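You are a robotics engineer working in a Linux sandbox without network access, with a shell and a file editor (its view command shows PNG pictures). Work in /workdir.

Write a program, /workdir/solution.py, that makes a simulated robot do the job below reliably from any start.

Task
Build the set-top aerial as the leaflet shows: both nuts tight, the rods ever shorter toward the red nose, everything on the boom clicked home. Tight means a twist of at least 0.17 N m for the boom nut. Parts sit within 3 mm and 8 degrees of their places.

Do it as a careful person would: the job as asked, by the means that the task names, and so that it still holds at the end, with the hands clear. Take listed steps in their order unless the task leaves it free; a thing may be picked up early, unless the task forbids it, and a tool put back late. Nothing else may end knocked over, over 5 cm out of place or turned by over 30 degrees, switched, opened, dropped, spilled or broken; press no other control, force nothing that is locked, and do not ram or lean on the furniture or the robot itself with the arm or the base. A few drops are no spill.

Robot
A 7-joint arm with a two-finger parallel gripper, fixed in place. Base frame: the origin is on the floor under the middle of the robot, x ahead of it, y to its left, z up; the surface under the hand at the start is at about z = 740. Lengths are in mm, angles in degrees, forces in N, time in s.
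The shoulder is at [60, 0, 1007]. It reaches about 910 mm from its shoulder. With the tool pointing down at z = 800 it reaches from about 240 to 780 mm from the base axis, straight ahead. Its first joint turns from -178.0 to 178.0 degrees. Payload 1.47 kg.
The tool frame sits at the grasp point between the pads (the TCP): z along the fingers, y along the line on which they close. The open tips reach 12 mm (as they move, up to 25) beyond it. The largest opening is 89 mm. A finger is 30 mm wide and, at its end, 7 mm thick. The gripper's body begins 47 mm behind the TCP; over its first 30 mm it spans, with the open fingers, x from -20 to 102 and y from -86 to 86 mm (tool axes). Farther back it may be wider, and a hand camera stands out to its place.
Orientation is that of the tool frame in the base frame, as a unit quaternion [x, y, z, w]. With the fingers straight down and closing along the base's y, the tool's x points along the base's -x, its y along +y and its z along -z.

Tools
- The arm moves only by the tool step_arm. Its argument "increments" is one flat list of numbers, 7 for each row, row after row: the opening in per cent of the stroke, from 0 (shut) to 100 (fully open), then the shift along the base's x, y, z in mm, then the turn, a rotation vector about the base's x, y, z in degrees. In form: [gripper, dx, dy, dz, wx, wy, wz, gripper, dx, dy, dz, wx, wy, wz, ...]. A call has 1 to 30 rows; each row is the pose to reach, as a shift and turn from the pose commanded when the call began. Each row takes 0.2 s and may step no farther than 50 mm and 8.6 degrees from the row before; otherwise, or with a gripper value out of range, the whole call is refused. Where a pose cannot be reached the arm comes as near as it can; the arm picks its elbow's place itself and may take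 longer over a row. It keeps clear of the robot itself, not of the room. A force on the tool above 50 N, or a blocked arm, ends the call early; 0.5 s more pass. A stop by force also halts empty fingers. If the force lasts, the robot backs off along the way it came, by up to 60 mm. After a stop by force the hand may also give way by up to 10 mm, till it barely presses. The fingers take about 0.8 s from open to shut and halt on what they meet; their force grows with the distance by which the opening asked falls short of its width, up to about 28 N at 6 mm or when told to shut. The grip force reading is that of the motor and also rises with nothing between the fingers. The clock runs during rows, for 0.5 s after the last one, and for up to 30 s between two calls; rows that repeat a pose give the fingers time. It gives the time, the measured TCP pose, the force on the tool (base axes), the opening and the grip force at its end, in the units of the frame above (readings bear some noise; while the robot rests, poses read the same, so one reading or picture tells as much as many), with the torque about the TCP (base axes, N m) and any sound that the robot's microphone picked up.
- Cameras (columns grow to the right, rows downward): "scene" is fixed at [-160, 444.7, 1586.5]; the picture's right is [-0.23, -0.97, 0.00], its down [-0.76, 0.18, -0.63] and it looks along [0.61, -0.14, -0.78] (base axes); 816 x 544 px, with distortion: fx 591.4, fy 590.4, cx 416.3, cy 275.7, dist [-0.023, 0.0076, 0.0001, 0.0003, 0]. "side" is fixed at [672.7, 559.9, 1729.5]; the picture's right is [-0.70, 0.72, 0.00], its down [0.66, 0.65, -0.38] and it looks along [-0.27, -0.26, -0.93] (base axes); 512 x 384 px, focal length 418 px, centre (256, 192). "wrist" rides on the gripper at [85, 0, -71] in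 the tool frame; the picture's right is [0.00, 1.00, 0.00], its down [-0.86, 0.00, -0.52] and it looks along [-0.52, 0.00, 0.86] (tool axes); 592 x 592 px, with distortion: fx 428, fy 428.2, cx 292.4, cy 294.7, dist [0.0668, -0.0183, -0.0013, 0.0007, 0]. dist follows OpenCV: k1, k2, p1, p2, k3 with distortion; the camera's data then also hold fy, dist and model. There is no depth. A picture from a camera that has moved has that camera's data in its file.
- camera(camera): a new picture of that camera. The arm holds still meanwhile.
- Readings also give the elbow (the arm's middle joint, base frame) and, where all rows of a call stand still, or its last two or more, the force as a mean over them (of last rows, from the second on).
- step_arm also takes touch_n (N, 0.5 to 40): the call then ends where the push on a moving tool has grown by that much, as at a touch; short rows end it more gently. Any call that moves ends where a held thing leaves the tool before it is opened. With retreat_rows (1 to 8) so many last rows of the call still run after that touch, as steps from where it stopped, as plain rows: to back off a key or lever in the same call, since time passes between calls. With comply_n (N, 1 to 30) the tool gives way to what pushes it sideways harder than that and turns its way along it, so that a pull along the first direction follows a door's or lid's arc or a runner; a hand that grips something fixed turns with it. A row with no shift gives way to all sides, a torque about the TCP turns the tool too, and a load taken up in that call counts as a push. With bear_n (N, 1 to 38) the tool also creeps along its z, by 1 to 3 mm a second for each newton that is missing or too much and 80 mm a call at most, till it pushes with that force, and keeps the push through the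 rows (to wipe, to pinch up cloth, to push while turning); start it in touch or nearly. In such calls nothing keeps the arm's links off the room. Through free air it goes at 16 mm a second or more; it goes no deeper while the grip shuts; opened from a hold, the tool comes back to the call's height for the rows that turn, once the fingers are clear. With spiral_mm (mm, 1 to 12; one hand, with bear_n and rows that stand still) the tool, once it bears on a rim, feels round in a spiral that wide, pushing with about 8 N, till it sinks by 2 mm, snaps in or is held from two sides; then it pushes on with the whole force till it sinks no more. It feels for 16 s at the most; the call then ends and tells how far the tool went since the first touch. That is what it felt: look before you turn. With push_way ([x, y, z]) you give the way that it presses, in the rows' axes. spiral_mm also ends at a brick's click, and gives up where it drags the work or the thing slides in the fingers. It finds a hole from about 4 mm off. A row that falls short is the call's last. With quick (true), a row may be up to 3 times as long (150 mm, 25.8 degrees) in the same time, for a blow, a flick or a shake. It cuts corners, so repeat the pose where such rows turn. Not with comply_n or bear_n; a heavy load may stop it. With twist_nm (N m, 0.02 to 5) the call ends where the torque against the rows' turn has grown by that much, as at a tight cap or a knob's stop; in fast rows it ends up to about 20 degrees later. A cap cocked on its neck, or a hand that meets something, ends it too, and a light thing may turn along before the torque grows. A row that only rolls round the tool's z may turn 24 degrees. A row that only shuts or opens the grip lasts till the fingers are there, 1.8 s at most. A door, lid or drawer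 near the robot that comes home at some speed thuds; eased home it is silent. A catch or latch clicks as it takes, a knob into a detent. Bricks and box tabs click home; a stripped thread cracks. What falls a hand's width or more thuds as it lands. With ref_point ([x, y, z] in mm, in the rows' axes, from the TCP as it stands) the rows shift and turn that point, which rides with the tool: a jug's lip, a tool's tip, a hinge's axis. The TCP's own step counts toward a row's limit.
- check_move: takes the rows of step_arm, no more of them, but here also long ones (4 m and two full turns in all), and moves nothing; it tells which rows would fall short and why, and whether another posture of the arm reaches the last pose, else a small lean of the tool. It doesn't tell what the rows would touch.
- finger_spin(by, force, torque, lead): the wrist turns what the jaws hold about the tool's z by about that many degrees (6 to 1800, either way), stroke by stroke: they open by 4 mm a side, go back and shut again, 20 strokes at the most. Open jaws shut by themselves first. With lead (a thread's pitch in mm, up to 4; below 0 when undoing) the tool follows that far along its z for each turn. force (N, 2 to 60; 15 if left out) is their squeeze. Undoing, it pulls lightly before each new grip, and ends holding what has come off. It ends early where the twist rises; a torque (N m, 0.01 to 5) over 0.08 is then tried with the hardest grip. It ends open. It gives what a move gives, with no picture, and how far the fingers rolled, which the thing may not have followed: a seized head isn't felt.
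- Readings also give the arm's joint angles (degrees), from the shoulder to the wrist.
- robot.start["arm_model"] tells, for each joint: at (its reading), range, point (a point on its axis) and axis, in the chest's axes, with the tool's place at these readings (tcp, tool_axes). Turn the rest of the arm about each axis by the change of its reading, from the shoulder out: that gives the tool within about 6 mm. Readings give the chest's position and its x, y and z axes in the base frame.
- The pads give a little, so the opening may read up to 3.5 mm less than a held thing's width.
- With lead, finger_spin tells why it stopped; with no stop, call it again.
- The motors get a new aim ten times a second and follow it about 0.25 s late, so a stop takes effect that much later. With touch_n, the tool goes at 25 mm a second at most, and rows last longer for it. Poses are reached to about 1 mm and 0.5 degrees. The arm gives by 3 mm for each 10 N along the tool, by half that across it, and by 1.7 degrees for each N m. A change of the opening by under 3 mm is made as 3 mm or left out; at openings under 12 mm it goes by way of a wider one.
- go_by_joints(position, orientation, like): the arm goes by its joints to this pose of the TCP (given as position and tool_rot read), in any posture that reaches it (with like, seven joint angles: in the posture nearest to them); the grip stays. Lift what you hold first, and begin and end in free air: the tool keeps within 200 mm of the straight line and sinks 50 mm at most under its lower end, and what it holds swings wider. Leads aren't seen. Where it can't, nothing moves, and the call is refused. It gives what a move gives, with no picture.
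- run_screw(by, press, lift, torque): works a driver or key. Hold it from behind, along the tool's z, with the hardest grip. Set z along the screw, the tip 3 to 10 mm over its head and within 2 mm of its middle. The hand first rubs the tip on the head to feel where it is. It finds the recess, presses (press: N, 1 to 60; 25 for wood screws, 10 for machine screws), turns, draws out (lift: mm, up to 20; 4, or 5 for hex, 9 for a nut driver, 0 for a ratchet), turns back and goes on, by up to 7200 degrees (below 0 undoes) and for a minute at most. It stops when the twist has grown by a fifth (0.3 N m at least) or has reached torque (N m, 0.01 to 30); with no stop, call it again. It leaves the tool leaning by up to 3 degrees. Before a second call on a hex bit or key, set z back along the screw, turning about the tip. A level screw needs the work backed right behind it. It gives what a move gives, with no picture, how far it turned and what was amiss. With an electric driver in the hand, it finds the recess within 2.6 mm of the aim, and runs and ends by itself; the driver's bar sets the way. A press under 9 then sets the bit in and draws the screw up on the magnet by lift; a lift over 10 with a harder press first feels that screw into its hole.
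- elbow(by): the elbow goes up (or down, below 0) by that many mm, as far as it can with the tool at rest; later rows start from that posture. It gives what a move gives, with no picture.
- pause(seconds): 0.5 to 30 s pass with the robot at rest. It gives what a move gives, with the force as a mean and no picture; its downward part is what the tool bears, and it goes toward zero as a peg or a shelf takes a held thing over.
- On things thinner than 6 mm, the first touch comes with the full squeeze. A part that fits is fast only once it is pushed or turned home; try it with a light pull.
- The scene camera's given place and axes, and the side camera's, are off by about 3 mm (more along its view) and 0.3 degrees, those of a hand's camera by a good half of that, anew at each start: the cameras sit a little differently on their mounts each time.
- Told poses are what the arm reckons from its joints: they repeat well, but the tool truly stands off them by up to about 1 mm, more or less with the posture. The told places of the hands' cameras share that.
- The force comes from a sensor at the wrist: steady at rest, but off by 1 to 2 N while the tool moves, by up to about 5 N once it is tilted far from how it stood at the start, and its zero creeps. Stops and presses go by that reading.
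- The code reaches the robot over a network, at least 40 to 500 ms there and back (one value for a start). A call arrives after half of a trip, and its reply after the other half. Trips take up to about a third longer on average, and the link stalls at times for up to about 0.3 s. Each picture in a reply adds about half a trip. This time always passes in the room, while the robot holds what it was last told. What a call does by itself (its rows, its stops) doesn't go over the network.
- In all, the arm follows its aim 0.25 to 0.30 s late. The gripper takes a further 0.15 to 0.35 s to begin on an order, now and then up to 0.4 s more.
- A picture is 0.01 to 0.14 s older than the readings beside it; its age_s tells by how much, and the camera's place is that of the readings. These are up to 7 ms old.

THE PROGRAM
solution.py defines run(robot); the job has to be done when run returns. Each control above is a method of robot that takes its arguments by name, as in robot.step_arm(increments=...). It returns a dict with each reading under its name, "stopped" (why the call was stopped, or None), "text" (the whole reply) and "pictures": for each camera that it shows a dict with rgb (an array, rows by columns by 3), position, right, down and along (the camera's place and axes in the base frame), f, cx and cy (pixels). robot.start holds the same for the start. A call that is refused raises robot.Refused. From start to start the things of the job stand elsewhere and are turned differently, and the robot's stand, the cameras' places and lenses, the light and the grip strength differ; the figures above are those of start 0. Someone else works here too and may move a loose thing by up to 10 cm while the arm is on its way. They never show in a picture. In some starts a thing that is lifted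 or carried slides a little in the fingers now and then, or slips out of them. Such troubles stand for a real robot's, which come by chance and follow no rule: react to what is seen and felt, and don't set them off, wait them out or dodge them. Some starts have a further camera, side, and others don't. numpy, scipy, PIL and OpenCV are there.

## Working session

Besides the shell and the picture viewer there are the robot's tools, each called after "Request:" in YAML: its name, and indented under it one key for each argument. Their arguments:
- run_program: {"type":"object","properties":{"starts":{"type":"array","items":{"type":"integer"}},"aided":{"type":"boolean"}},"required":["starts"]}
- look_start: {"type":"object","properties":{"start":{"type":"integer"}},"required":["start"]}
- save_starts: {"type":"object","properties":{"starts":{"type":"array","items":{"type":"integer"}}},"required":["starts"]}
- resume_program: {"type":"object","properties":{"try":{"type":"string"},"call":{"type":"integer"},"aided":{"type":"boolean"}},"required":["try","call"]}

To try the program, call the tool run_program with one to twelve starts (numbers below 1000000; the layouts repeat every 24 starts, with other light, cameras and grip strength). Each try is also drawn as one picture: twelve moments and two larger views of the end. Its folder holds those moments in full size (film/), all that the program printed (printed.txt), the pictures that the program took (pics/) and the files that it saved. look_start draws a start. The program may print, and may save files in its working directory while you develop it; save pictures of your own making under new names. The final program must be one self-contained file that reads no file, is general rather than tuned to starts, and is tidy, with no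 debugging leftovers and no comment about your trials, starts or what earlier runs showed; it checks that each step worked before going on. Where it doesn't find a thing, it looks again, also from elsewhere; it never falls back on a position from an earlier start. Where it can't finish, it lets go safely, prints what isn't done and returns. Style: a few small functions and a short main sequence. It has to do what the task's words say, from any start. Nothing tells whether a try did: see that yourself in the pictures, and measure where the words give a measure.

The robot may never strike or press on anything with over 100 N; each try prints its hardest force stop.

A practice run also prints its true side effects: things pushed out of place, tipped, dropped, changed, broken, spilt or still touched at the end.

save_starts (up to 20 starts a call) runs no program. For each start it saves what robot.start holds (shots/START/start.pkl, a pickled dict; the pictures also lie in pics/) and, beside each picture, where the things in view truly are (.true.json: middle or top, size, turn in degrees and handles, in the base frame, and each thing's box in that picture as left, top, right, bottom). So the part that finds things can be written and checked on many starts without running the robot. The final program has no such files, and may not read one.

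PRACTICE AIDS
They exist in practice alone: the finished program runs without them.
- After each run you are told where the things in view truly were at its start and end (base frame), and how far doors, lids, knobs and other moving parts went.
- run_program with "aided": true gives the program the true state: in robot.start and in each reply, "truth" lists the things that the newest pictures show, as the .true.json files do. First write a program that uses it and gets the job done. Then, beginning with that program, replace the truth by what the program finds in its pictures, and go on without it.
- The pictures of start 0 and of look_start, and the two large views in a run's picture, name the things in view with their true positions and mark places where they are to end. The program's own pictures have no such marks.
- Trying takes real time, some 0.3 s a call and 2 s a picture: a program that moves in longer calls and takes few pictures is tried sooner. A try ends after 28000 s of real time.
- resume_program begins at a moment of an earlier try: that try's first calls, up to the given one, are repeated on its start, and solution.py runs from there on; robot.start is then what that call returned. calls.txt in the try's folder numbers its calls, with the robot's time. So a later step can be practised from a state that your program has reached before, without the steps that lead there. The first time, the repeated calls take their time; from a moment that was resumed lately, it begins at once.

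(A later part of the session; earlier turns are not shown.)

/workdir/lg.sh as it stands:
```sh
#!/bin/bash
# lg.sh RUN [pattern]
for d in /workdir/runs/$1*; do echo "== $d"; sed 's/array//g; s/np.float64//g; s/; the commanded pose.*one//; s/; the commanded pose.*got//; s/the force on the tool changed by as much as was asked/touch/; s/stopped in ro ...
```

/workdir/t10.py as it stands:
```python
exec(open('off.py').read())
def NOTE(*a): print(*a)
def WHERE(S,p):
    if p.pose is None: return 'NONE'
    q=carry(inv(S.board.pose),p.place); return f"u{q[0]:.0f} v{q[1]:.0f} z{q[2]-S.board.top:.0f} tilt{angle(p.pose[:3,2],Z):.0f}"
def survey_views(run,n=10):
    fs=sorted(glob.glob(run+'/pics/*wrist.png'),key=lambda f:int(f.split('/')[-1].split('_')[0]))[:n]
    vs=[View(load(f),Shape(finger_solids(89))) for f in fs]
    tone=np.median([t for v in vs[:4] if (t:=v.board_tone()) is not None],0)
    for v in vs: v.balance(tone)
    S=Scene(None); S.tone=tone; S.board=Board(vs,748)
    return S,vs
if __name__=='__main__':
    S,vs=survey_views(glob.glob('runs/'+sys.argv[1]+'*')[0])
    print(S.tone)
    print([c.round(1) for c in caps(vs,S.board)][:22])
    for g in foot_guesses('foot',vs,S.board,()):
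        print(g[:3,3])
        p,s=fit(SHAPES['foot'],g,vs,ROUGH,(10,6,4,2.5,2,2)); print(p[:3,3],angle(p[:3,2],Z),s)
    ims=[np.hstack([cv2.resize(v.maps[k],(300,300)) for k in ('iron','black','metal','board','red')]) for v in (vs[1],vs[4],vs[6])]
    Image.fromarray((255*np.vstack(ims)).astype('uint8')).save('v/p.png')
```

Request:
run_program:
  starts: [75,85,87,92,93,94,95,96]
  aided: true

```text
start 75: the program ran to its end; ended at 1374 s after 579 calls; force stops 0; side effects: ae rod2 on the floor; picture: runs/025_start75/film.png
truly, at the start (base frame, mm): aerial boom middle [367.0, 294.0, 763.0], turned -45.0 degrees; boom pillar middle [319.0, 504.0, 768.0], turned -118.0 degrees; boom pillar middle [331.0, 446.0, 768.0], turned -59.0 degrees; boom nut middle [423.0, 185.0, 754.0], turned -59.0 degrees; boom nut middle [516.0, 234.0, 754.0], turned -45.0 degrees; aerial rod middle [647.0, 209.0, 760.0], turned -45.0 degrees; aerial rod middle [306.0, 550.0, 760.0], turned -45.0 degrees; aerial rod middle [726.0, 123.0, 754.0], turned -32.0 degrees; aerial rod middle [252.0, 603.0, 760.0], turned -45.0 degrees; aerial rod middle [620.0, 236.0, 760.0], turned -45.0 degrees; aerial rod middle [160.0, 589.0, 757.0], turned 147.0 degrees; aerial rod middle [279.0, 576.0, 760.0], turned -45.0 degrees; aerial rod middle [674.0, 182.0, 760.0], turned -45.0 degrees; twin-rod reflector middle [514.0, 499.0, 779.0], turned 50.0 degrees; terminal box middle [377.0, 543.0, 760.0], turned 114.0 degrees; terminal box lid middle [612.0, 292.0, 755.0], turned -38.0 degrees
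truly, at the end (base frame, mm): aerial boom middle [472.0, 399.0, 809.0], turned -45.0 degrees; boom pillar middle [392.0, 479.0, 782.0], turned -129.0 degrees; boom pillar middle [548.0, 321.0, 782.0], turned -107.0 degrees; boom nut middle [549.0, 322.0, 822.0], turned 71.0 degrees; boom nut middle [392.0, 479.0, 822.0], turned 4.0 degrees; aerial rod middle [414.0, 458.0, 818.0], turned -45.0 degrees; aerial rod middle [436.0, 435.0, 818.0], turned -45.0 degrees; aerial rod middle [214.0, -133.0, 12.0], turned -63.0 degrees; aerial rod middle [253.0, 604.0, 760.0], turned -45.0 degrees; aerial rod middle [607.0, 249.0, 760.0], turned -48.0 degrees; aerial rod middle [161.0, 589.0, 757.0], turned 147.0 degrees; aerial rod middle [279.0, 577.0, 760.0], turned -45.0 degrees; aerial rod middle [674.0, 182.0, 760.0], turned -45.0 degrees; twin-rod reflector middle [348.0, 525.0, 837.0], turned 135.0 degrees; terminal box middle [370.0, 502.0, 822.0], turned 135.0 degrees; terminal box lid middle [370.0, 502.0, 839.0], turned 134.0 degrees
Stopped, since the rod 220 is nowhere to be seen. Not mounted: rod 220, rod 200, rod 180, rod 160, rod 140, rod 120.

start 85: the program ran to its end; ended at 846 s after 278 calls; force stops 0; side effects: none; picture: runs/025_start85/film.png
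truly, at the start (base frame, mm): aerial boom middle [296.0, 364.0, 763.0], turned -45.0 degrees; boom pillar middle [307.0, 419.0, 768.0], turned 168.0 degrees; boom pillar middle [211.0, 369.0, 760.0], turned -14.0 degrees; boom nut middle [375.0, 347.0, 754.0], turned 38.0 degrees; boom nut middle [552.0, 459.0, 754.0], turned 76.0 degrees; aerial rod middle [576.0, 280.0, 760.0], turned -45.0 degrees; aerial rod middle [235.0, 620.0, 760.0], turned -45.0 degrees; aerial rod middle [630.0, 226.0, 760.0], turned -45.0 degrees; aerial rod middle [181.0, 674.0, 760.0], turned -45.0 degrees; aerial rod middle [549.0, 306.0, 760.0], turned -45.0 degrees; aerial rod middle [155.0, 701.0, 760.0], turned -45.0 degrees; aerial rod middle [208.0, 647.0, 760.0], turned -45.0 degrees; aerial rod middle [603.0, 253.0, 760.0], turned -45.0 degrees; twin-rod reflector middle [434.0, 597.0, 779.0], turned 39.0 degrees; terminal box middle [296.0, 305.0, 760.0], turned -147.0 degrees; terminal box lid middle [362.0, 388.0, 755.0], turned -45.0 degrees
truly, at the end (base frame, mm): aerial boom middle [401.0, 469.0, 809.0], turned -45.0 degrees; boom pillar middle [321.0, 549.0, 782.0], turned 136.0 degrees; boom pillar middle [478.0, 392.0, 782.0], turned -69.0 degrees; boom nut middle [478.0, 392.0, 822.0], turned 89.0 degrees; boom nut middle [321.0, 549.0, 822.0], turned 124.0 degrees; aerial rod middle [576.0, 280.0, 760.0], turned -45.0 degrees; aerial rod middle [235.0, 620.0, 760.0], turned -45.0 degrees; aerial rod middle [630.0, 226.0, 760.0], turned -45.0 degrees; aerial rod middle [182.0, 674.0, 760.0], turned -45.0 degrees; aerial rod middle [585.0, 386.0, 760.0], turned -75.0 degrees; aerial rod middle [155.0, 701.0, 760.0], turned -45.0 degrees; aerial rod middle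 [208.0, 647.0, 760.0], turned -45.0 degrees; aerial rod middle [603.0, 253.0, 760.0], turned -45.0 degrees; twin-rod reflector middle [434.0, 597.0, 779.0], turned 39.0 degrees; terminal box middle [237.0, 527.0, 764.0], turned 1.0 degrees; terminal box lid middle [362.0, 388.0, 755.0], turned -45.0 degrees
Stopped, since the box is nowhere to be seen. Not mounted: box, lid, reflector, rod 260, rod 240, rod 220, rod 200, rod 180, rod 160, rod 140, rod 120.

start 87: the program ran to its end; ended at 1216 s after 484 calls; force stops 0; side effects: none; picture: runs/025_start87/film.png
truly, at the start (base frame, mm): aerial boom middle [261.0, 329.0, 763.0], turned -45.0 degrees; boom pillar middle [251.0, 552.0, 768.0], turned 84.0 degrees; boom pillar middle [96.0, 580.0, 768.0], turned -129.0 degrees; boom nut middle [545.0, 377.0, 754.0], turned -100.0 degrees; boom nut middle [468.0, 286.0, 754.0], turned -129.0 degrees; aerial rod middle [541.0, 244.0, 760.0], turned -45.0 degrees; aerial rod middle [200.0, 585.0, 760.0], turned -45.0 degrees; aerial rod middle [595.0, 190.0, 760.0], turned -45.0 degrees; aerial rod middle [139.0, 738.0, 749.0], turned -51.0 degrees; aerial rod middle [514.0, 271.0, 760.0], turned -45.0 degrees; aerial rod middle [155.0, 701.0, 757.0], turned -47.0 degrees; aerial rod middle [128.0, 559.0, 757.0], turned 128.0 degrees; aerial rod middle [568.0, 217.0, 760.0], turned -45.0 degrees; twin-rod reflector middle [399.0, 534.0, 779.0], turned 45.0 degrees; terminal box middle [286.0, 393.0, 764.0], turned -45.0 degrees; terminal box lid middle [318.0, 327.0, 755.0], turned 52.0 degrees
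truly, at the end (base frame, mm): aerial boom middle [365.0, 433.0, 809.0], turned -45.0 degrees; boom pillar middle [285.0, 514.0, 782.0], turned 63.0 degrees; boom pillar middle [442.0, 357.0, 782.0], turned 164.0 degrees; boom nut middle [285.0, 513.0, 822.0], turned -60.0 degrees; boom nut middle [442.0, 356.0, 822.0], turned -24.0 degrees; aerial rod middle [306.0, 492.0, 818.0], turned -45.0 degrees; aerial rod middle [329.0, 469.0, 818.0], turned 135.0 degrees; aerial rod middle [351.0, 446.0, 818.0], turned 135.0 degrees; aerial rod middle [188.0, -58.0, 58.0], turned -55.0 degrees; aerial rod middle [6.0, 557.0, 760.0], turned 135.0 degrees; aerial rod middle [399.0, 212.0, 760.0], turned 154.0 degrees; aerial rod middle [128.0, 559.0, 757.0], turned 128.0 degrees; aerial rod middle [568.0, 217.0, 760.0], turned -45.0 degrees; twin-rod reflector middle [240.0, 558.0, 837.0], turned -45.0 degrees; terminal box middle [262.0, 535.0, 822.0], turned 135.0 degrees; terminal box lid middle [262.0, 535.0, 839.0], turned 135.0 degrees
Stopped, since the rod 200 is nowhere to be seen. Not mounted: rod 200, rod 180, rod 160, rod 140, rod 120.

start 92: the program ran to its end; ended at 1303 s after 528 calls; force stops 0; side effects: none; picture: runs/025_start92/film.png
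truly, at the start (base frame, mm): aerial boom middle [332.0, 329.0, 763.0], turned -45.0 degrees; boom pillar middle [320.0, 445.0, 768.0], turned -180.0 degrees; boom pillar middle [352.0, 591.0, 768.0], turned -90.0 degrees; boom nut middle [361.0, 373.0, 754.0], turned 67.0 degrees; boom nut middle [572.0, 316.0, 754.0], turned 111.0 degrees; aerial rod middle [612.0, 244.0, 760.0], turned -45.0 degrees; aerial rod middle [271.0, 585.0, 760.0], turned -45.0 degrees; aerial rod middle [665.0, 190.0, 760.0], turned -45.0 degrees; aerial rod middle [217.0, 639.0, 760.0], turned -45.0 degrees; aerial rod middle [585.0, 271.0, 760.0], turned -45.0 degrees; aerial rod middle [190.0, 665.0, 760.0], turned -45.0 degrees; aerial rod middle [244.0, 612.0, 760.0], turned -45.0 degrees; aerial rod middle [639.0, 217.0, 760.0], turned -45.0 degrees; twin-rod reflector middle [470.0, 534.0, 779.0], turned 45.0 degrees; terminal box middle [192.0, 395.0, 755.0], turned -138.0 degrees; terminal box lid middle [397.0, 352.0, 755.0], turned -45.0 degrees
truly, at the end (base frame, mm): aerial boom middle [435.0, 434.0, 809.0], turned -45.0 degrees; boom pillar middle [356.0, 515.0, 782.0], turned 154.0 degrees; boom pillar middle [512.0, 357.0, 782.0], turned 138.0 degrees; boom nut middle [513.0, 356.0, 822.0], turned 99.0 degrees; boom nut middle [356.0, 514.0, 822.0], turned 150.0 degrees; aerial rod middle [377.0, 493.0, 818.0], turned -45.0 degrees; aerial rod middle [399.0, 470.0, 818.0], turned -45.0 degrees; aerial rod middle [422.0, 447.0, 818.0], turned 135.0 degrees; aerial rod middle [444.0, 425.0, 818.0], turned 135.0 degrees; aerial rod middle [467.0, 402.0, 818.0], turned -45.0 degrees; aerial rod middle [489.0, 379.0, 818.0], turned 135.0 degrees; aerial rod middle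 [534.0, 334.0, 818.0], turned 135.0 degrees; aerial rod middle [557.0, 311.0, 818.0], turned -45.0 degrees; twin-rod reflector middle [311.0, 560.0, 837.0], turned -45.0 degrees; terminal box middle [333.0, 537.0, 822.0], turned 135.0 degrees; terminal box lid middle [333.0, 537.0, 839.0], turned -45.0 degrees
The aerial is built.

start 93: the program ran to its end; ended at 1192 s after 510 calls; force stops 0; side effects: none; picture: runs/025_start93/film.png
truly, at the start (base frame, mm): aerial boom middle [332.0, 258.0, 763.0], turned -45.0 degrees; boom pillar middle [292.0, 462.0, 768.0], turned 59.0 degrees; boom pillar middle [329.0, 374.0, 768.0], turned -171.0 degrees; boom nut middle [612.0, 355.0, 754.0], turned 107.0 degrees; boom nut middle [529.0, 224.0, 754.0], turned 151.0 degrees; aerial rod middle [612.0, 173.0, 760.0], turned -45.0 degrees; aerial rod middle [271.0, 514.0, 760.0], turned -45.0 degrees; aerial rod middle [665.0, 120.0, 760.0], turned -45.0 degrees; aerial rod middle [217.0, 568.0, 760.0], turned -45.0 degrees; aerial rod middle [585.0, 200.0, 760.0], turned -45.0 degrees; aerial rod middle [156.0, 568.0, 757.0], turned 130.0 degrees; aerial rod middle [244.0, 541.0, 760.0], turned -45.0 degrees; aerial rod middle [638.0, 147.0, 760.0], turned -45.0 degrees; twin-rod reflector middle [470.0, 463.0, 779.0], turned 45.0 degrees; terminal box middle [357.0, 322.0, 764.0], turned -45.0 degrees; terminal box lid middle [397.0, 282.0, 755.0], turned -45.0 degrees
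truly, at the end (base frame, mm): aerial boom middle [436.0, 362.0, 809.0], turned -46.0 degrees; boom pillar middle [356.0, 443.0, 782.0], turned 12.0 degrees; boom pillar middle [513.0, 285.0, 782.0], turned 147.0 degrees; boom nut middle [356.0, 443.0, 822.0], turned 140.0 degrees; boom nut middle [513.0, 285.0, 822.0], turned 176.0 degrees; aerial rod middle [378.0, 422.0, 818.0], turned -45.0 degrees; aerial rod middle [401.0, 399.0, 818.0], turned -46.0 degrees; aerial rod middle [423.0, 376.0, 818.0], turned 135.0 degrees; aerial rod middle [445.0, 353.0, 818.0], turned 134.0 degrees; aerial rod middle [468.0, 330.0, 818.0], turned 135.0 degrees; aerial rod middle [490.0, 307.0, 818.0], turned 135.0 degrees; aerial rod middle [535.0, 261.0, 818.0], turned 135.0 degrees; aerial rod middle [557.0, 239.0, 818.0], turned 134.0 degrees; twin-rod reflector middle [312.0, 489.0, 837.0], turned -46.0 degrees; terminal box middle [335.0, 466.0, 822.0], turned 134.0 degrees; terminal box lid middle [335.0, 466.0, 839.0], turned -47.0 degrees
The aerial is built.

start 94: the program ran to its end; ended at 1472 s after 576 calls; force stops 0; side effects: none; picture: runs/025_start94/film.png
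truly, at the start (base frame, mm): aerial boom middle [373.0, 230.0, 763.0], turned 133.0 degrees; boom pillar middle [341.0, 460.0, 768.0], turned 64.0 degrees; boom pillar middle [370.0, 307.0, 768.0], turned -170.0 degrees; boom nut middle [568.0, 113.0, 754.0], turned -166.0 degrees; boom nut middle [516.0, 163.0, 754.0], turned -45.0 degrees; aerial rod middle [647.0, 138.0, 760.0], turned -45.0 degrees; aerial rod middle [306.0, 479.0, 760.0], turned -45.0 degrees; aerial rod middle [701.0, 84.0, 760.0], turned -45.0 degrees; aerial rod middle [252.0, 533.0, 760.0], turned -45.0 degrees; aerial rod middle [636.0, 223.0, 757.0], turned 131.0 degrees; aerial rod middle [183.0, 587.0, 750.0], turned -159.0 degrees; aerial rod middle [279.0, 506.0, 760.0], turned -45.0 degrees; aerial rod middle [674.0, 111.0, 760.0], turned -45.0 degrees; twin-rod reflector middle [505.0, 428.0, 779.0], turned 45.0 degrees; terminal box middle [289.0, 229.0, 755.0], turned -135.0 degrees; terminal box lid middle [433.0, 246.0, 755.0], turned -45.0 degrees
truly, at the end (base frame, mm): aerial boom middle [472.0, 329.0, 809.0], turned -45.0 degrees; boom pillar middle [392.0, 408.0, 782.0], turned -1.0 degrees; boom pillar middle [549.0, 252.0, 782.0], turned 171.0 degrees; boom nut middle [392.0, 408.0, 822.0], turned -145.0 degrees; boom nut middle [549.0, 251.0, 822.0], turned -9.0 degrees; aerial rod middle [414.0, 388.0, 818.0], turned -45.0 degrees; aerial rod middle [436.0, 365.0, 818.0], turned -44.0 degrees; aerial rod middle [459.0, 343.0, 818.0], turned 136.0 degrees; aerial rod middle [482.0, 320.0, 818.0], turned -45.0 degrees; aerial rod middle [504.0, 297.0, 818.0], turned 135.0 degrees; aerial rod middle [527.0, 275.0, 818.0], turned -45.0 degrees; aerial rod middle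 [572.0, 230.0, 818.0], turned -45.0 degrees; aerial rod middle [595.0, 207.0, 818.0], turned -45.0 degrees; twin-rod reflector middle [347.0, 454.0, 837.0], turned -44.0 degrees; terminal box middle [370.0, 432.0, 822.0], turned 135.0 degrees; terminal box lid middle [370.0, 432.0, 839.0], turned -45.0 degrees
The aerial is built.

start 95: the program ran to its end; ended at 1003 s after 439 calls; force stops 0; side effects: none; picture: runs/025_start95/film.png
truly, at the start (base frame, mm): aerial boom middle [367.0, 223.0, 763.0], turned -45.0 degrees; boom pillar middle [365.0, 599.0, 768.0], turned -35.0 degrees; boom pillar middle [344.0, 304.0, 768.0], turned 81.0 degrees; boom nut middle [693.0, 266.0, 754.0], turned 154.0 degrees; boom nut middle [617.0, 291.0, 754.0], turned -175.0 degrees; aerial rod middle [647.0, 138.0, 760.0], turned -45.0 degrees; aerial rod middle [306.0, 479.0, 760.0], turned -45.0 degrees; aerial rod middle [701.0, 84.0, 760.0], turned -45.0 degrees; aerial rod middle [252.0, 533.0, 760.0], turned -45.0 degrees; aerial rod middle [620.0, 165.0, 760.0], turned -45.0 degrees; aerial rod middle [225.0, 559.0, 760.0], turned -45.0 degrees; aerial rod middle [279.0, 506.0, 760.0], turned -45.0 degrees; aerial rod middle [674.0, 111.0, 760.0], turned -45.0 degrees; twin-rod reflector middle [505.0, 428.0, 779.0], turned 45.0 degrees; terminal box middle [392.0, 287.0, 764.0], turned -45.0 degrees; terminal box lid middle [515.0, 61.0, 755.0], turned -37.0 degrees
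truly, at the end (base frame, mm): aerial boom middle [472.0, 327.0, 809.0], turned -45.0 degrees; boom pillar middle [393.0, 407.0, 782.0], turned -79.0 degrees; boom pillar middle [549.0, 250.0, 782.0], turned -17.0 degrees; boom nut middle [549.0, 250.0, 822.0], turned -89.0 degrees; boom nut middle [392.0, 407.0, 822.0], turned -102.0 degrees; aerial rod middle [413.0, 385.0, 818.0], turned -45.0 degrees; aerial rod middle [436.0, 363.0, 818.0], turned -45.0 degrees; aerial rod middle [458.0, 340.0, 818.0], turned 135.0 degrees; aerial rod middle [481.0, 317.0, 818.0], turned 135.0 degrees; aerial rod middle [503.0, 295.0, 818.0], turned -45.0 degrees; aerial rod middle [526.0, 272.0, 818.0], turned 135.0 degrees; aerial rod middle [571.0, 227.0, 818.0], turned -45.0 degrees; aerial rod middle [594.0, 204.0, 818.0], turned -45.0 degrees; twin-rod reflector middle [347.0, 452.0, 837.0], turned -45.0 degrees; terminal box middle [369.0, 429.0, 822.0], turned 135.0 degrees; terminal box lid middle [369.0, 429.0, 839.0], turned 135.0 degrees
The aerial is built.

start 96: the program ran to its end; ended at 1308 s after 570 calls; force stops 0; side effects: none; picture: runs/025_start96/film.png
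truly, at the start (base frame, mm): aerial boom middle [358.0, 275.0, 763.0], turned -45.0 degrees; boom pillar middle [261.0, 426.0, 768.0], turned 43.0 degrees; boom pillar middle [324.0, 404.0, 768.0], turned 44.0 degrees; boom nut middle [642.0, 367.0, 754.0], turned -160.0 degrees; boom nut middle [438.0, 264.0, 754.0], turned -132.0 degrees; aerial rod middle [647.0, 209.0, 760.0], turned -45.0 degrees; aerial rod middle [306.0, 550.0, 760.0], turned -45.0 degrees; aerial rod middle [701.0, 155.0, 760.0], turned -45.0 degrees; aerial rod middle [252.0, 603.0, 760.0], turned -45.0 degrees; aerial rod middle [594.0, 242.0, 757.0], turned -57.0 degrees; aerial rod middle [225.0, 630.0, 760.0], turned -45.0 degrees; aerial rod middle [279.0, 576.0, 760.0], turned -45.0 degrees; aerial rod middle [674.0, 182.0, 760.0], turned -45.0 degrees; twin-rod reflector middle [505.0, 499.0, 779.0], turned 45.0 degrees; terminal box middle [307.0, 493.0, 760.0], turned -138.0 degrees; terminal box lid middle [433.0, 317.0, 755.0], turned -45.0 degrees
truly, at the end (base frame, mm): aerial boom middle [472.0, 400.0, 809.0], turned -45.0 degrees; boom pillar middle [392.0, 479.0, 782.0], turned -31.0 degrees; boom pillar middle [549.0, 322.0, 782.0], turned -5.0 degrees; boom nut middle [392.0, 479.0, 822.0], turned -116.0 degrees; boom nut middle [549.0, 322.0, 822.0], turned -50.0 degrees; aerial rod middle [414.0, 458.0, 818.0], turned -45.0 degrees; aerial rod middle [436.0, 436.0, 818.0], turned -45.0 degrees; aerial rod middle [459.0, 413.0, 818.0], turned 135.0 degrees; aerial rod middle [481.0, 391.0, 818.0], turned 135.0 degrees; aerial rod middle [504.0, 368.0, 818.0], turned -45.0 degrees; aerial rod middle [527.0, 345.0, 818.0], turned 135.0 degrees; aerial rod middle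 [572.0, 300.0, 818.0], turned -45.0 degrees; aerial rod middle [595.0, 277.0, 818.0], turned 135.0 degrees; twin-rod reflector middle [347.0, 525.0, 837.0], turned -45.0 degrees; terminal box middle [370.0, 502.0, 822.0], turned 135.0 degrees; terminal box lid middle [370.0, 502.0, 839.0], turned -46.0 degrees
The aerial is built.
```

```bash
cd /workdir; ./lg.sh 025 "SETBACK|no way|secure|trail|strayed|pop|Trace|thud|rearrange|detect.*NONE" 140
```

```text
== /workdir/runs/025_start75
[229|97] rearrange box u-158 v59 z12 tilt90 > 90 lean 0 0 ((33.6), (46.6)) [-25. 0. 25.] [-179. -45. 761.]
[276|120] rearrange lid u178 v50 z10 tilt0 > 0 lean 0 0 ((34.0), (47.0)) [0. 0. 29.] [94. -69. 749.]
[720|221] rearrange box u-159 v-56 z12 tilt90 > 0 lean 30 60 ((33.6), (46.6)) [-21. 0. 37.] [-50. -105. 749.]
[830|297] rearrange rod 240 u-220 v18 z18 tilt0 > 0 lean 30 30 ((17.6), (24.6)) [-0. -8. 32.] [-2. -105. 749.]
 <348 step_arm> thud [646.3, 210.1, 929.3] [-0.4, 0.1, 0.4] [-0.02, -0.06, 0.02] 0.0 row 3: the held thing left the tool
[914|348] SETBACK rod 260 the hand was stopped on its way row 3: the held thing left the tool
[940|360] strayed rod 180 0.24
[940|360] rearrange rod 260 u231 v16 z7 tilt180 > 114 lean 15 51 (6.8, 13.8) [6. -70. -5.] [222. -155. 767.]
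[1002|387] rearrange rod 260 u219 v-145 z9 tilt90 > 15 lean 20 55 (6.8, 13.8) [22. 34. 26.] [257. -105. 752.]
[1124|461] rearrange rod 220 u378 v11 z1 tilt174 > 115 lean 10 50 (6.8, 13.8) [-6. 45. -5.] [300. -149. 768.]
[1192|490] rearrange rod 220 u289 v-143 z9 tilt90 > 8 lean 30 52 (6.8, 19.8) [-19. 70. 29.] [23. -103. 751.]
 <500 step_arm> thud [469.8, 71.6, 975.3] [-0.4, 0.7, 0.2] [-0.08, -0.06, 0.03] 0.0 row 4: the held thing left the tool
[1214|500] SETBACK rod 220 the hand was stopped on its way row 4: the held thing left the tool
[1240|514] detect rod 220 0.01 True NONE
[1285|533] detect rod 220 0 False NONE
[1318|550] detect rod 220 0 False NONE
[1374|579] detect rod 220 0.08 True NONE
== /workdir/runs/025_start85
[175|76] rearrange rod 180 u221 v19 z18 tilt0 > 0 lean 0 0 ((17.6), (24.6)) [-0. -0. 46.] [190. 99. 748.]
[626|175] rearrange box u46 v-155 z12 tilt90 > 0 lean 30 60 ((33.6), (46.6)) [-21. -0. 37.] [-50. -105. 748.]
[676|201] SETBACK box the hand was stopped on its way row 4: the held thing left the tool
[706|216] detect box 0.23 False NONE
[755|238] detect box 0 False NONE
[790|255] detect box 0 False NONE
[845|278] detect box 0 False NONE
== /workdir/runs/025_start87
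[195|82] rearrange rod 180 u223 v17 z18 tilt0 > 0 lean 0 0 ((17.6), (24.6)) [0. 0. 46.] [-338. -141. 748.]
[698|222] rearrange rod 240 u-222 v15 z18 tilt0 > 0 lean 30 30 ((17.6), (30.6)) [-0. -10. 34.] [-2. -105. 748.]
[918|346] no way rod 200 u-368 v79 z1 tilt90
[918|346] rearrange rod 160 u-330 v64 z9 tilt90 > 15 lean 20 55 (6.8, 11.3) [-21. 34. 25.] [186. -107. 751.]
[982|374] rearrange rod 200 u-368 v79 z1 tilt90 > 90 lean 15 15 ((24.5), (37.5)) [-30. -8. 12.] [244. -105. 757.]
[1038|397] rearrange rod 200 u262 v-106 z9 tilt90 > 8 lean 30 52 (6.8, 19.8) [-19. -86. 29.] [312. -106. 750.]
 <406 step_arm> thud [401.6, 87.8, 988.0] [0.6, 0.5, -0.8] [-0.03, 0.14, 0.05] 0.0 row 5: the held thing left the tool
[1053|406] SETBACK rod 200 the hand was stopped on its way row 5: the held thing left the tool
[1081|420] detect rod 200 0.0 True NONE
[1125|438] detect rod 200 0 False NONE
[1159|455] detect rod 200 0.13 False NONE
[1216|484] detect rod 200 0 False NONE
== /workdir/runs/025_start92
[208|78] rearrange nut u183 v39 z8 tilt0 > 0 lean 0 0 ((25.0), (38.0)) [-0. 0. 27.] [166. -57. 748.]
[241|93] rearrange rod 180 u224 v16 z18 tilt0 > 0 lean 0 0 ((17.6), (24.6)) [-0. -0. 46.] [190. 99. 748.]
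[742|208] rearrange box u-143 v-181 z5 tilt102 > 0 lean 30 72 ((33.6), (46.6)) [-21. 0. 31.] [190. -69. 748.]
[864|274] rearrange rod 240 u-221 v19 z18 tilt0 > 0 lean 30 30 ((17.6), (24.6)) [-0. -8. 32.] [-2. -105. 748.]
== /workdir/runs/025_start93
[405|126] rearrange nut u164 v-8 z8 tilt0 > 0 lean 45 45 ((25.0), (38.0)) [0. -9. 35.] [-158. -81. 748.]
[696|218] rearrange rod 240 u-224 v16 z18 tilt0 > 0 lean 30 30 ((17.6), (24.6)) [0. -11. 37.] [-14. -93. 748.]
[915|359] rearrange rod 180 u220 v15 z18 tilt0 > 0 lean 30 30 ((17.6), (30.6)) [0. 11. 37.] [202. -105. 748.]
[986|401] rearrange rod 160 u-348 v-27 z9 tilt90 > 15 lean 15 60 (6.8, 13.8) [-23. -34. 24.] [250. -110. 751.]
== /workdir/runs/025_start94
[250|94] rearrange rod 240 u-224 v16 z18 tilt0 > 0 lean 0 0 ((17.6), (24.6)) [0. 0. 46.] [-242. -105. 748.]
[727|192] rearrange box u-60 v-180 z6 tilt99 > 99 lean 9 9 ((32.7), (45.7)) [-19. -1. 16.] [166. -105. 765.]
[779|214] rearrange box u189 v-103 z12 tilt90 > 0 lean 30 60 ((33.6), (46.6)) [-21. -0. 37.] [190. -105. 748.]
[1053|363] SETBACK rod 220 the rod 220 is not where it should be None
[1172|423] rearrange rod 180 u186 v70 z9 tilt90 > 15 lean 20 55 (6.8, 13.8) [22. 34. 26.] [195. -105. 750.]
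[1287|478] rearrange rod 160 u-383 v3 z1 tilt90 > 15 lean 20 55 (6.8, 13.8) [22. 34. 26.] [195. -105. 750.]
== /workdir/runs/025_start95
[149|64] rearrange rod 240 u-227 v16 z18 tilt0 > 0 lean 0 0 ((17.6), (24.6)) [0. 0. 46.] [-254. -105. 748.]
[838|324] rearrange rod 180 u218 v19 z18 tilt0 > 0 lean 30 30 ((17.6), (30.6)) [-0. -11. 37.] [202. -105. 748.]
== /workdir/runs/025_start96
[610|165] rearrange box u-183 v-14 z12 tilt90 > 90 lean 0 0 ((33.6), (40.6)) [-28. 0. 25.] [-75. -105. 759.]
[663|188] rearrange box u-51 v-104 z12 tilt90 > 0 lean 30 60 ((33.6), (46.6)) [-21. 0. 37.] [-50. -105. 748.]
[778|261] rearrange rod 240 u-224 v17 z18 tilt0 > 0 lean 30 30 ((17.6), (24.6)) [0. -11. 37.] [-14. -105. 748.]
[1024|411] rearrange rod 180 u202 v3 z9 tilt90 > 15 lean 20 55 (6.8, 13.8) [22. 34. 26.] [206. -107. 750.]
[1045|423] SETBACK rod 180 it did not come away freely row 1: the held thing left the tool
[1080|438] rearrange rod 180 u226 v28 z9 tilt90 > 15 lean 20 55 (6.8, 13.8) [22. 34. 26.] [206. -107. 750.]
```

```bash
cd /workdir; ls runs/025_start85/pics/*wrist.png | tail -22 | xargs -n1 basename | tr '\n' ' '; cat pm.py; cat t11.py; cat src/f_find.py
```

```text
251_wrist.png 253_wrist.png 258_wrist.png 264_wrist.png 266_wrist.png 270_wrist.png 272_wrist.png 276_wrist.png 279_wrist.png 283_wrist.png 285_wrist.png 287_wrist.png 290_wrist.png 294_wrist.png 297_wrist.png 301_wrist.png 303_wrist.png 306_wrist.png 310_wrist.png 312_wrist.png 315_wrist.png 318_wrist.png import sys,glob,re
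from PIL import Image, ImageDraw
import numpy as np
def picmap(run):
    calls=[int(l.split()[0]) for l in open(run+'/calls.txt') if l.strip().endswith('camera')]
    pics=[f for f in sorted(glob.glob(run+'/pics/*wrist.png'),key=lambda f:int(f.split('/')[-1].split('_')[0]))]
    pics=pics[1:]
    return dict(zip(calls[len(calls)-len(pics):],pics))
if __name__=='__main__':
    run=glob.glob(f'/workdir/runs/{sys.argv[1]}*')[0]; m=picmap(run); cs=[int(a) for a in sys.argv[2:]]
    size=592 if len(cs)<=3 else 480 if len(cs)<=6 else 380; cols=min(len(cs),3 if len(cs)<=6 else 4)
    W=Image.new('RGB',(size*cols,size*((len(cs)+cols-1)//cols)))
    for i,c in enumerate(cs):
        c=min(m,key=lambda k:abs(k-c)); a=Image.open(m[c]).convert('RGB').resize((size,size),Image.LANCZOS)
        a=Image.fromarray((255*(np.array(a)/255.)**0.7).astype('uint8')); ImageDraw.Draw(a).text((3,3),str(c),fill=(255,255,0)); W.paste(a,(i%cols*size,i//cols*size))
    W.save('/workdir/v/p.png')
exec(open('t10.py').read().split("if __name__")[0])
for run in sys.argv[1:]:
    S,vs=survey_views(glob.glob('runs/'+run+'*')[0])
    t=time.time(); S.calibrate_on_foot(vs); print(time.time()-t)
    out=[]; N=NOTE; NOTE=lambda *a: out.append(f"{a[1]} {a[2]} {a[4].split(' z')[-1]}")
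    S.detect(S.parts,vs); NOTE=N; print('; '.join(out))
    S.calibrate(vs,(4,3,2,2,1.5,1.5)); print(run,S.mounting[:3,3].round(2),turn_between(np.eye(4),S.mounting).round(2))
# ---------------------------------------------------------------- where parts may be

def caps(views, board):
    """The places of small red patches, where their rays from several views meet."""
    rays, owners = [], []
    for k, view in enumerate(views):
        _, _, stats, centres = cv2.connectedComponentsWithStats(((view.maps["red"] > 0.5) & view.clear).view(np.uint8))
        centres = centres[1:][stats[1:, cv2.CC_STAT_AREA] >= 8]
        if len(centres):
            near = board.overhang(view.at_height(centres, board.top + 14)) < SURROUND
            rays += list(view.rays(centres)[near])
            owners += [k] * near.sum()
    rays, owners = np.reshape(rays, (-1, 3)), np.array(owners, int)
    eyes, heights = np.array([view.eye for view in views])[owners], np.arange(-6.0, 200)
    found = []
    for eye, ray in zip(eyes, rays):
        points = eye + ray * ((board.top + heights - eye[2]) / ray[2])[:, None]
        near = np.maximum(1 - (np.cross(points[:, None] - eyes, rays) ** 2).sum(2) / 3.5 ** 2, 0)
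        votes = sum(near[:, owners == k].max(1) for k in set(owners)) - np.abs(heights - 14) / 200
        found.append((votes.max(), points[votes.argmax()]))
    return distinct(found, 6)


def distinct(rated_points, spacing):
    """The best of (rating, point) pairs that lie some way apart, best first."""
    kept = []
    for _, point in sorted(rated_points, key=lambda pair: -pair[0]):
        if all(norm(point - other) > spacing for other in kept):
            kept.append(point)
    return kept


def lumps(views, colour, board, width):
    """The middles of lumps of a colour about this wide, at any height."""
    area, found = board.area(SURROUND), []
    for z in board.top + np.array([0, 9, 19, 29, 45, 65, 78, 92]):
        level = agreed(views, colour, at_level(area, z)).astype(np.float32)
        inner, outer = (cv2.GaussianBlur(level, (0, 0), width / CELL * k) for k in (0.25, 0.9))
        rating = inner - outer
        peaks = (rating == cv2.dilate(rating, disc(width))) & (inner > 0.55) & (rating > 0.2)
        found += zip(inner[peaks] + rating[peaks], at_level(area[peaks], z))
    return distinct(found, width)


def along(origin, way):
    """A pose whose y points this way and whose x is level."""
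    pose, across = shift(origin), unit(np.cross(way, Z))
    pose[:3, :3] = np.transpose([across, unit(way), np.cross(across, unit(way))])
    return pose


def bar_guesses(name, views, board, known):
    length, height = (270, 22.6) if name == "reflector" else (RODS[name], BAR_HEIGHT)
    for one, two in itertools.combinations(caps(views, board), 2):
        if abs(norm(two - one) - (length - 5.5)) < 5:
            line = one + (two - one) * np.r_[0.06:0.36:8j, 0.64:0.94:8j][:, None]
            if agreed(views, "metal", line).mean() > 0.4:
                for roll in (0, 90, 180, 270):
                    yield along((one + two) / 2, two - one) @ turn(Y, roll) @ shift(0, 0, -height)


def boom_guesses(name, views, board, known):
    ways = np.array([turn(Z, yaw) @ turn(Y, pitch) for yaw in range(0, 360, 2) for pitch in (0, -5, 5)])
    stripe = np.stack(np.meshgrid(np.linspace(-365, -20, 12), (0, -19, 19), 0), -1).reshape(3, 12, 3)
    found = []
    for nose in caps(views, board):
        metal = agreed(views, "metal", nose + np.einsum("wij,skj->wski", ways[:, :3, :3], stripe)).mean(2)
        rating = metal[:, 0] - metal[:, 1:].mean(1)
        found.append((rating.max(), shift(nose) @ ways[rating.argmax()]))
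    for _, pose in sorted(found, key=lambda pair: -pair[0])[:3]:
        yield from (pose @ turn(X, roll) @ shift(-190, 0, -9) for roll in (0, 90))


def foot_guesses(name, views, board, known):
    area = board.area(0)
    dark = agreed(views, "iron", at_level(area, board.top + PLATE_TOP)) > 0.5
    dark = cv2.morphologyEx(dark.view(np.uint8), cv2.MORPH_CLOSE, disc(9))
    patch = largest_patch(cv2.morphologyEx(dark, cv2.MORPH_OPEN, disc(45)))
    if patch.any():
        yield rectangle(area[patch], board.top)[0]


def lump_guesses(name, views, board, known):
    shape = SHAPES[name]
    if shape.round[0].any():
        attitudes = [turn(X, roll) for roll in ((0,) if name in EITHER_WAY_UP else (0, 180))]
        attitudes += [turn(Z, yaw) @ turn(Y, 90) for yaw in range(0, 360, 30)]
    else:
        attitudes = [turn(Z, yaw) @ turn(X, roll) for roll in (0, 180) for yaw in range(0, 180, 30)]
        attitudes += [turn(Z, yaw) @ turn(axis, 90) for axis in (X, Y) for yaw in range(0, 360, 30)]
    middles = lumps(views, shape.colours[0], board, 22)
    for middle in [point for point in middles if not any(part.covers(point, 3) for part in known)][:6]:
        yield from (shift(middle) @ attitude @ shift(-shape.core) for attitude in attitudes)


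def guesses(name, views, board, known):
    """Rough poses of a part that the views suggest, leaving out the places of known parts."""
    finder = {"foot": foot_guesses, "boom": boom_guesses, "reflector": bar_guesses}.get(name, lump_guesses)
    poses = (bar_guesses if name in RODS else finder)(name, views, board, known)
    return [pose for pose in poses if not any(part.covers(carry(pose, SHAPES[name].core), 1) for part in known)]


def closest(views, point, count):
    """The views that show a point from the least distance."""
    showing = [view for view in views if view.shows(point[None], 25)[0]]
    return sorted(showing or views, key=lambda view: norm(view.eye - point))[:count]


def dropped(shape, pose, floors):
    """The pose moved up or down onto the nearest of the floors."""
    drops = np.asarray(floors) - carry(pose, shape.cloud)[:, 2].min()
    return shift(Z * drops[np.abs(drops).argmin()]) @ pose


def settled(shape, pose, floors):
    """The pose tipped onto its nearest face, on the nearest of the floors."""
    up = pose[:3, np.abs(pose[2, :3]).argmax()]
    return dropped(shape, righted(pose, up * np.sign(up[2]), carry(pose, shape.middle)), floors)
```

```bash
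cd /workdir; ./lg.sh 025_start85 . 170 | tail -22; grep -n camera runs/025_start85/calls.txt | tail -22 | cut -d: -f1 | tr '\n' ' '; python3 pm.py 025_start85 205 210 216 222 228 238 245 255
```

```text
[452|158] miss [-0.33 -0.61 0. 0.11 -0.12 0.09]
[455|160] lowered 5.4 [-0.63 0.11] [0.7 0.1 1. ]
[464|162] thread None [-2. 2.1 2.9] [0.5 -0.2 -0.8]
[467|165] pull True [1.8 -0.9 -3.8] 0.0
[468|166] home nut [-1.03 0.02 -4.56]
[533|169] spin 900.0 None [477.9, 391.7, 846.4]
[597|171] spin 900.0 None [477.8, 391.4, 845.0]
[625|173] spin 130.0 the twist at the wrist rose to the torque asked for [478.1, 391.8, 847.1]
[626|175] sight nut 0.83 [0.02 0.02 -0.18] [0.03 -0.29 0.02]
[626|175] done nut 0
[626|175] rearrange box u46 v-155 z12 tilt90 > 0 lean 30 60 ((33.6), (46.6)) [-21. -0. 37.] [-50. -105. 748.]
[631|178] sight box 0.56 [-1.46 -0.91 0. ] [0. 0. 0.33]
[636|181] gripped box 33.9 33.6 [-0.4 0.4 0.3]
[651|187] set down box [-0.5 0.9 -1.5] row 5: touch
[665|194] sight box 0.78 [0.53 -1.7 0. ] [0. -0. -0.24]
[670|197] gripped box 33.9 33.6 [0.5 -1.3 0. ]
[676|201] SETBACK box the hand was stopped on its way row 4: the held thing left the tool
[706|216] detect box 0.23 False NONE
[755|238] detect box 0 False NONE
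[790|255] detect box 0 False NONE
[845|278] detect box 0 False NONE
real 509.8192093372345
214 216 221 227 229 232 234 238 241 245 247 249 251 255 258 262 264 267 270 272 275 278 
```

View /workdir/v/p.png

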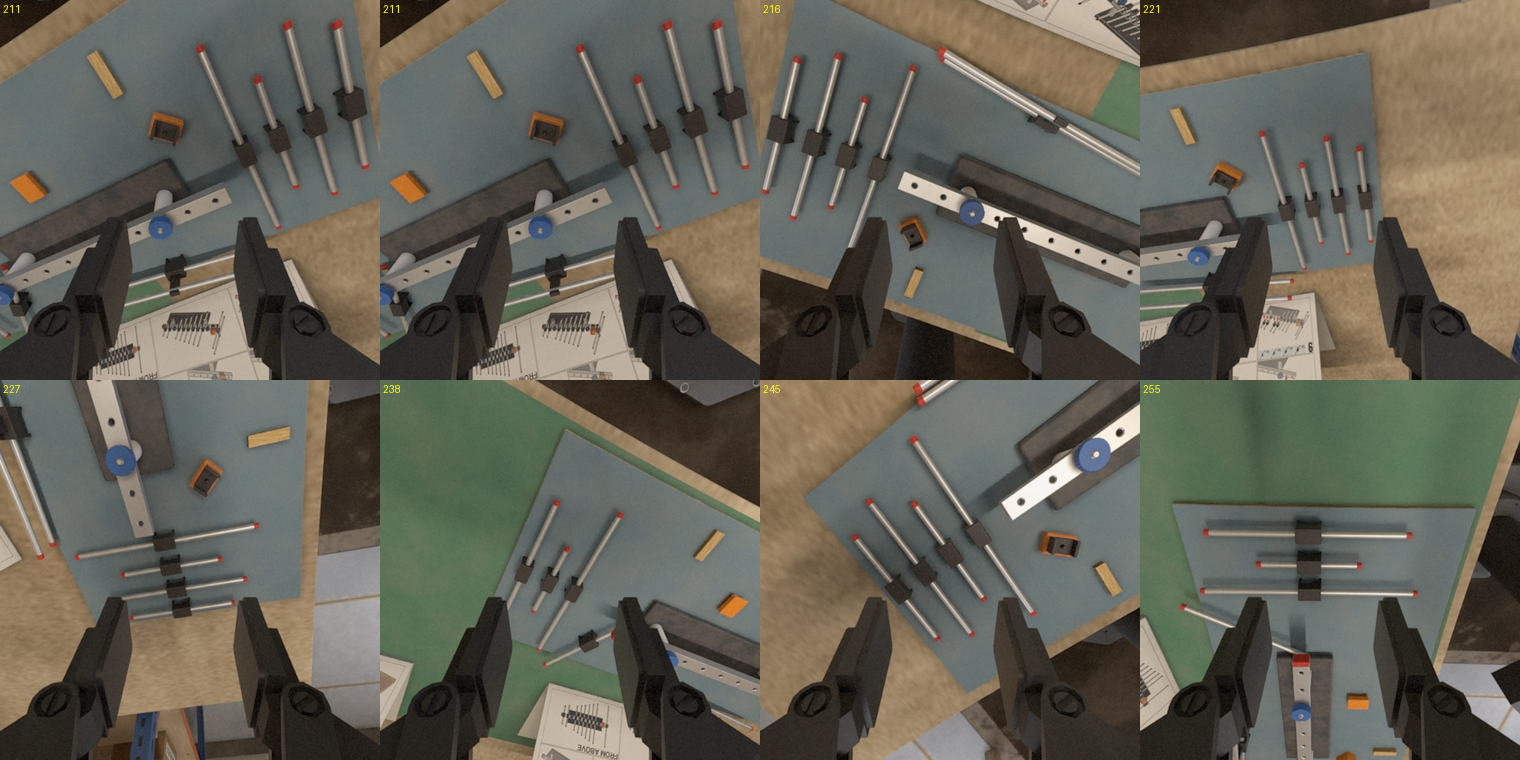

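```bash
cd /workdir; cat src/c_vision.py | sed -n 1,110p; sed -n 1,35p src/e_bench.py; sed -n 68,103p src/e_bench.py; cat t10.py; cat t13.py
```

```text
# ---------------------------------------------------------------- pictures

def soft(value, edge, width):
    return np.clip((value - edge) / width + 0.5, 0, 1)


class View:
    """One picture with its camera's pose and, once balanced, a map of each part colour."""

    def __init__(self, picture, fingers):
        self.told = np.eye(4)
        self.told[:3] = np.transpose([picture[k] for k in ("right", "down", "along", "position")])
        self.told[:3, :3] = Rotation.from_matrix(self.told[:3, :3]).as_matrix()
        self.pose, self.tool = self.told, self.told @ inv(CAMERA)
        self.focal = np.array([picture["f"], picture.get("fy", picture["f"])], float)
        self.centre = np.array([picture["cx"], picture["cy"]], float)
        self.dist = np.array(picture.get("dist", np.zeros(5)), float)
        self.rgb = cv2.GaussianBlur(picture["rgb"].astype(np.float32), (0, 0), 0.7)
        self.size = np.array(self.rgb.shape[1::-1])
        self.fingers = fingers
        self.maps = {}

    @property
    def eye(self):
        return self.pose[:3, 3]

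    def clear(self):
        """The pixels that the fingers leave free."""
        mask = np.ones(self.size[::-1], np.uint8)
        corners = self.pixels(carry(self.tool, self.fingers.corners)).reshape(8, -1, 2)
        for solid in np.moveaxis(corners, 1, 0):
            cv2.fillConvexPoly(mask, cv2.convexHull(solid.astype(np.int32)), 0)
        return cv2.erode(mask, np.ones((9, 9))) > 0

    def tones(self):
        """Warmth, greenness and lightness of each pixel, as logarithms."""
        red, green, blue = np.moveaxis(np.log(self.rgb + 2), -1, 0)
        return np.dstack([red - blue, green - (red + blue) / 2, (red + green + blue) / 3])

    def board_tone(self):
        """The tone of the largest light blue-grey area, or None."""
        tones = self.tones()[::6, ::6].reshape(-1, 3)
        bluish = tones[(np.abs(tones - (0, 0.06, 4.6)) < (0.28, 0.09, 0.8)).all(1)]
        if len(bluish) < 150:
            return None
        near = (np.abs(bluish[::12, None] - bluish) < (0.06, 0.04, 0.3)).all(2)
        return np.median(bluish[near[near.sum(1).argmax()]], 0)

    def balance(self, board_tone):
        """Makes the colour maps, relative to the board's colour; returns that as seen here."""
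        tones = self.tones()
        sample = tones[::4, ::4].reshape(-1, 3)
        alike = (np.abs(sample - board_tone) < (0.09, 0.05, 0.9)).all(1)
        if alike.mean() > 0.02:
            board_tone = np.array([*board_tone[:2], np.median(sample[alike, 2])])
        warm, green, light = np.moveaxis((tones - board_tone).astype(np.float32), -1, 0)
        grey = soft(warm, 0.12, 0.12) * soft(-warm, -0.47, 0.12) * soft(-green, -0.08, 0.08)
        self.maps = {
            "red": soft(-green, 0.3, 0.15) * soft(warm, 0.6, 0.2),
            "orange": soft(warm, 1.15, 0.3) * soft(green, -0.25, 0.1),
            "blue": soft(-warm, 0.42, 0.2),
            "black": soft(-light, 0.42, 0.2) * soft(warm, 0.08, 0.12) * soft(-warm, -0.75, 0.2)
            * soft(-green, -0.1, 0.1),
            "iron": grey * soft(-light, -0.1, 0.2),
            "metal": np.maximum(grey * soft(light, -0.3, 0.2), soft(light, 0.5, 0.2) * soft(-warm, -0.45, 0.1)),
            "board": soft(-np.abs(warm), -0.14, 0.1) * soft(-np.abs(green), -0.1, 0.08)
            * soft(-light, -0.45, 0.2),
            "wood": soft(warm, 0.55, 0.1) * soft(-warm, -1.1, 0.2) * soft(green, -0.1, 0.1) * soft(light, -0.4, 0.2),
        }
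        return board_tone

    def pixels(self, points):
        local = (np.asarray(points, float) - self.eye) @ self.pose[:3, :3]
        x, y = np.moveaxis(np.clip(local[..., :2] / np.maximum(local[..., 2:], 1), -1.4, 1.4), -1, 0)
        k1, k2, p1, p2, k3 = self.dist
        r2 = x * x + y * y
        gain = 1 + r2 * (k1 + r2 * (k2 + r2 * k3))
        bent = [x * gain + 2 * p1 * x * y + p2 * (r2 + 2 * x * x),
                y * gain + 2 * p2 * x * y + p1 * (r2 + 2 * y * y)]
        return np.stack(bent, -1) * self.focal + self.centre

    def rays(self, pixels):
        matrix = np.array([[self.focal[0], 0, self.centre[0]], [0, self.focal[1], self.centre[1]], Z])
        flat = cv2.undistortPoints(np.reshape(pixels, (-1, 1, 2)).astype(float), matrix, self.dist)[:, 0]
        return unit(np.c_[flat, np.ones(len(flat))] @ self.pose[:3, :3].T)

    def at_height(self, pixels, z):
        rays = self.rays(pixels)
        return self.eye + rays * (z - self.eye[2]) / np.minimum(rays[:, 2:], -0.05)

    def shows(self, points, margin=4):
        """Which points lie in the picture and not behind the fingers."""
        pixels = self.pixels(points)
        shown = ((pixels > margin) & (pixels < self.size - 1 - margin)).all(1)
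        if shown.any():
            to_tool = inv(self.tool)
            shown[shown] = ~self.fingers.hides(carry(to_tool, points[shown]), carry(to_tool, self.eye), 0.5)
        return shown

    def read(self, image, pixels):
        grid = np.asarray(pixels, np.float32).reshape(len(pixels), -1, 2)
        values = cv2.remap(image, grid, None, cv2.INTER_LINEAR, borderMode=cv2.BORDER_REPLICATE)
        return values.reshape(np.shape(pixels)[:-1] + image.shape[2:])


# ---------------------------------------------------------------- fitting shapes to pictures

def match_edges(view, shape, pose, reach, others=()):
    """Looks up to `reach` pixels across each edge of a shape for that edge in the picture.
# ---------------------------------------------------------------- the work table

CELL = 3
SURROUND = 130
TABLE, BOARD_THICKNESS, BATTEN = 740, 8, 8
LEAFLET_SLOPE = np.radians(57)
GROUND = np.stack(np.meshgrid(np.arange(-300, 1000, CELL), np.arange(-900, 1000, CELL)), -1).astype(float)


def at_level(points, z):
    return np.concatenate([points[..., :2], np.full(points.shape[:-1] + (1,), float(z))], -1)


def colour_at(views, colour, points):
    """How much of a colour each view shows at each point; nan where it doesn't show the point."""
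    flat = points.reshape(-1, 3)
    amounts = np.full((len(views), len(flat)), np.nan, np.float32)
    for amount, view in zip(amounts, views):
        pixels = np.rint(view.pixels(flat)).astype(int)
        shown = ((pixels >= 0) & (pixels < view.size)).all(1)
        columns, rows = pixels[shown].T
        amount[shown] = np.where(view.clear[rows, columns], view.maps[colour][rows, columns], np.nan)
    return amounts.reshape(len(views), *points.shape[:-1])


def agreed(views, colour, points):
    """How far the views agree that these points have a colour."""
    amounts = colour_at(views, colour, points)
    return np.nansum(amounts, 0) / (np.isfinite(amounts).sum(0) + 0.3)


def disc(diameter):
    return cv2.getStructuringElement(cv2.MORPH_ELLIPSE, (int(diameter / CELL) | 1,) * 2)


        rating = cv2.filter2D(blue, -1, template.astype(np.float32), borderType=cv2.BORDER_CONSTANT)
        return rating.max(), yaw, rating.argmax()

    def overhang(self, points):
        """How far points lie outside the board's rim; below 0 inside."""
        return (np.abs(carry(inv(self.pose), points)[..., :2]) - self.half).max(-1)

    def before_leaflet(self, points):
        """How far points stay in front of the leaflet, which leans back from behind the board."""
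        x, y, z = carry(inv(self.pose), points).T
        ahead = (self.half[1] + 20 - y) * np.sin(LEAFLET_SLOPE) + (z - TABLE) * np.cos(LEAFLET_SLOPE)
        return ahead[np.abs(x) < 260].min(initial=99)

    def floor(self, points):
        return self.top - BOARD_THICKNESS * (self.overhang(points) > 0)

    def area(self, margin, spacing=CELL):
        """A grid of points over the board and so far round it."""
        x, y = (np.arange(-half - margin, half + margin + 1, spacing) for half in self.half)
        return carry(self.pose, np.stack(np.meshgrid(x, y, self.top), -1)[:, :, 0])


def lookouts(arm, point, distance, bearings):
    """For each bearing, counted from the arm's, a reachable pose whose camera faces the point."""
    poses = []
    for bearing in bearings:
        for lean in (0, -15, 15, -30):
            attitude = down(arm.bearing(point) + bearing) @ turn(Y, lean)
            camera = attitude @ CAMERA
            pose = shift(point - distance * camera[:3, 2] - camera[:3, 3]) @ attitude
            if arm.reaches(pose):
                poses.append(pose)
                break
    return poses


exec(open('off.py').read())
def NOTE(*a): print(*a)
def WHERE(S,p):
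    if p.pose is None: return 'NONE'
    q=carry(inv(S.board.pose),p.place); return f"u{q[0]:.0f} v{q[1]:.0f} z{q[2]-S.board.top:.0f} tilt{angle(p.pose[:3,2],Z):.0f}"
def survey_views(run,n=10):
    fs=sorted(glob.glob(run+'/pics/*wrist.png'),key=lambda f:int(f.split('/')[-1].split('_')[0]))[:n]
    vs=[View(load(f),Shape(finger_solids(89))) for f in fs]
    tone=np.median([t for v in vs[:4] if (t:=v.board_tone()) is not None],0)
    for v in vs: v.balance(tone)
    S=Scene(None); S.tone=tone; S.board=Board(vs,748)
    return S,vs
if __name__=='__main__':
    S,vs=survey_views(glob.glob('runs/'+sys.argv[1]+'*')[0])
    print(S.tone)
    print([c.round(1) for c in caps(vs,S.board)][:22])
    for g in foot_guesses('foot',vs,S.board,()):
        print(g[:3,3])
        p,s=fit(SHAPES['foot'],g,vs,ROUGH,(10,6,4,2.5,2,2)); print(p[:3,3],angle(p[:3,2],Z),s)
    ims=[np.hstack([cv2.resize(v.maps[k],(300,300)) for k in ('iron','black','metal','board','red')]) for v in (vs[1],vs[4],vs[6])]
    Image.fromarray((255*np.vstack(ims)).astype('uint8')).save('v/p.png')
exec(open('tb.py').read()); exec(open('tp.py').read().split("exec(open('off.py').read())")[1].split("if __name__")[0])
b=builder(sys.argv[1],int(sys.argv[2]),0); out=[]; t=time.time(); simulate(b,out); print(f'{time.time()-t:.0f}s',' | '.join(out))
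```

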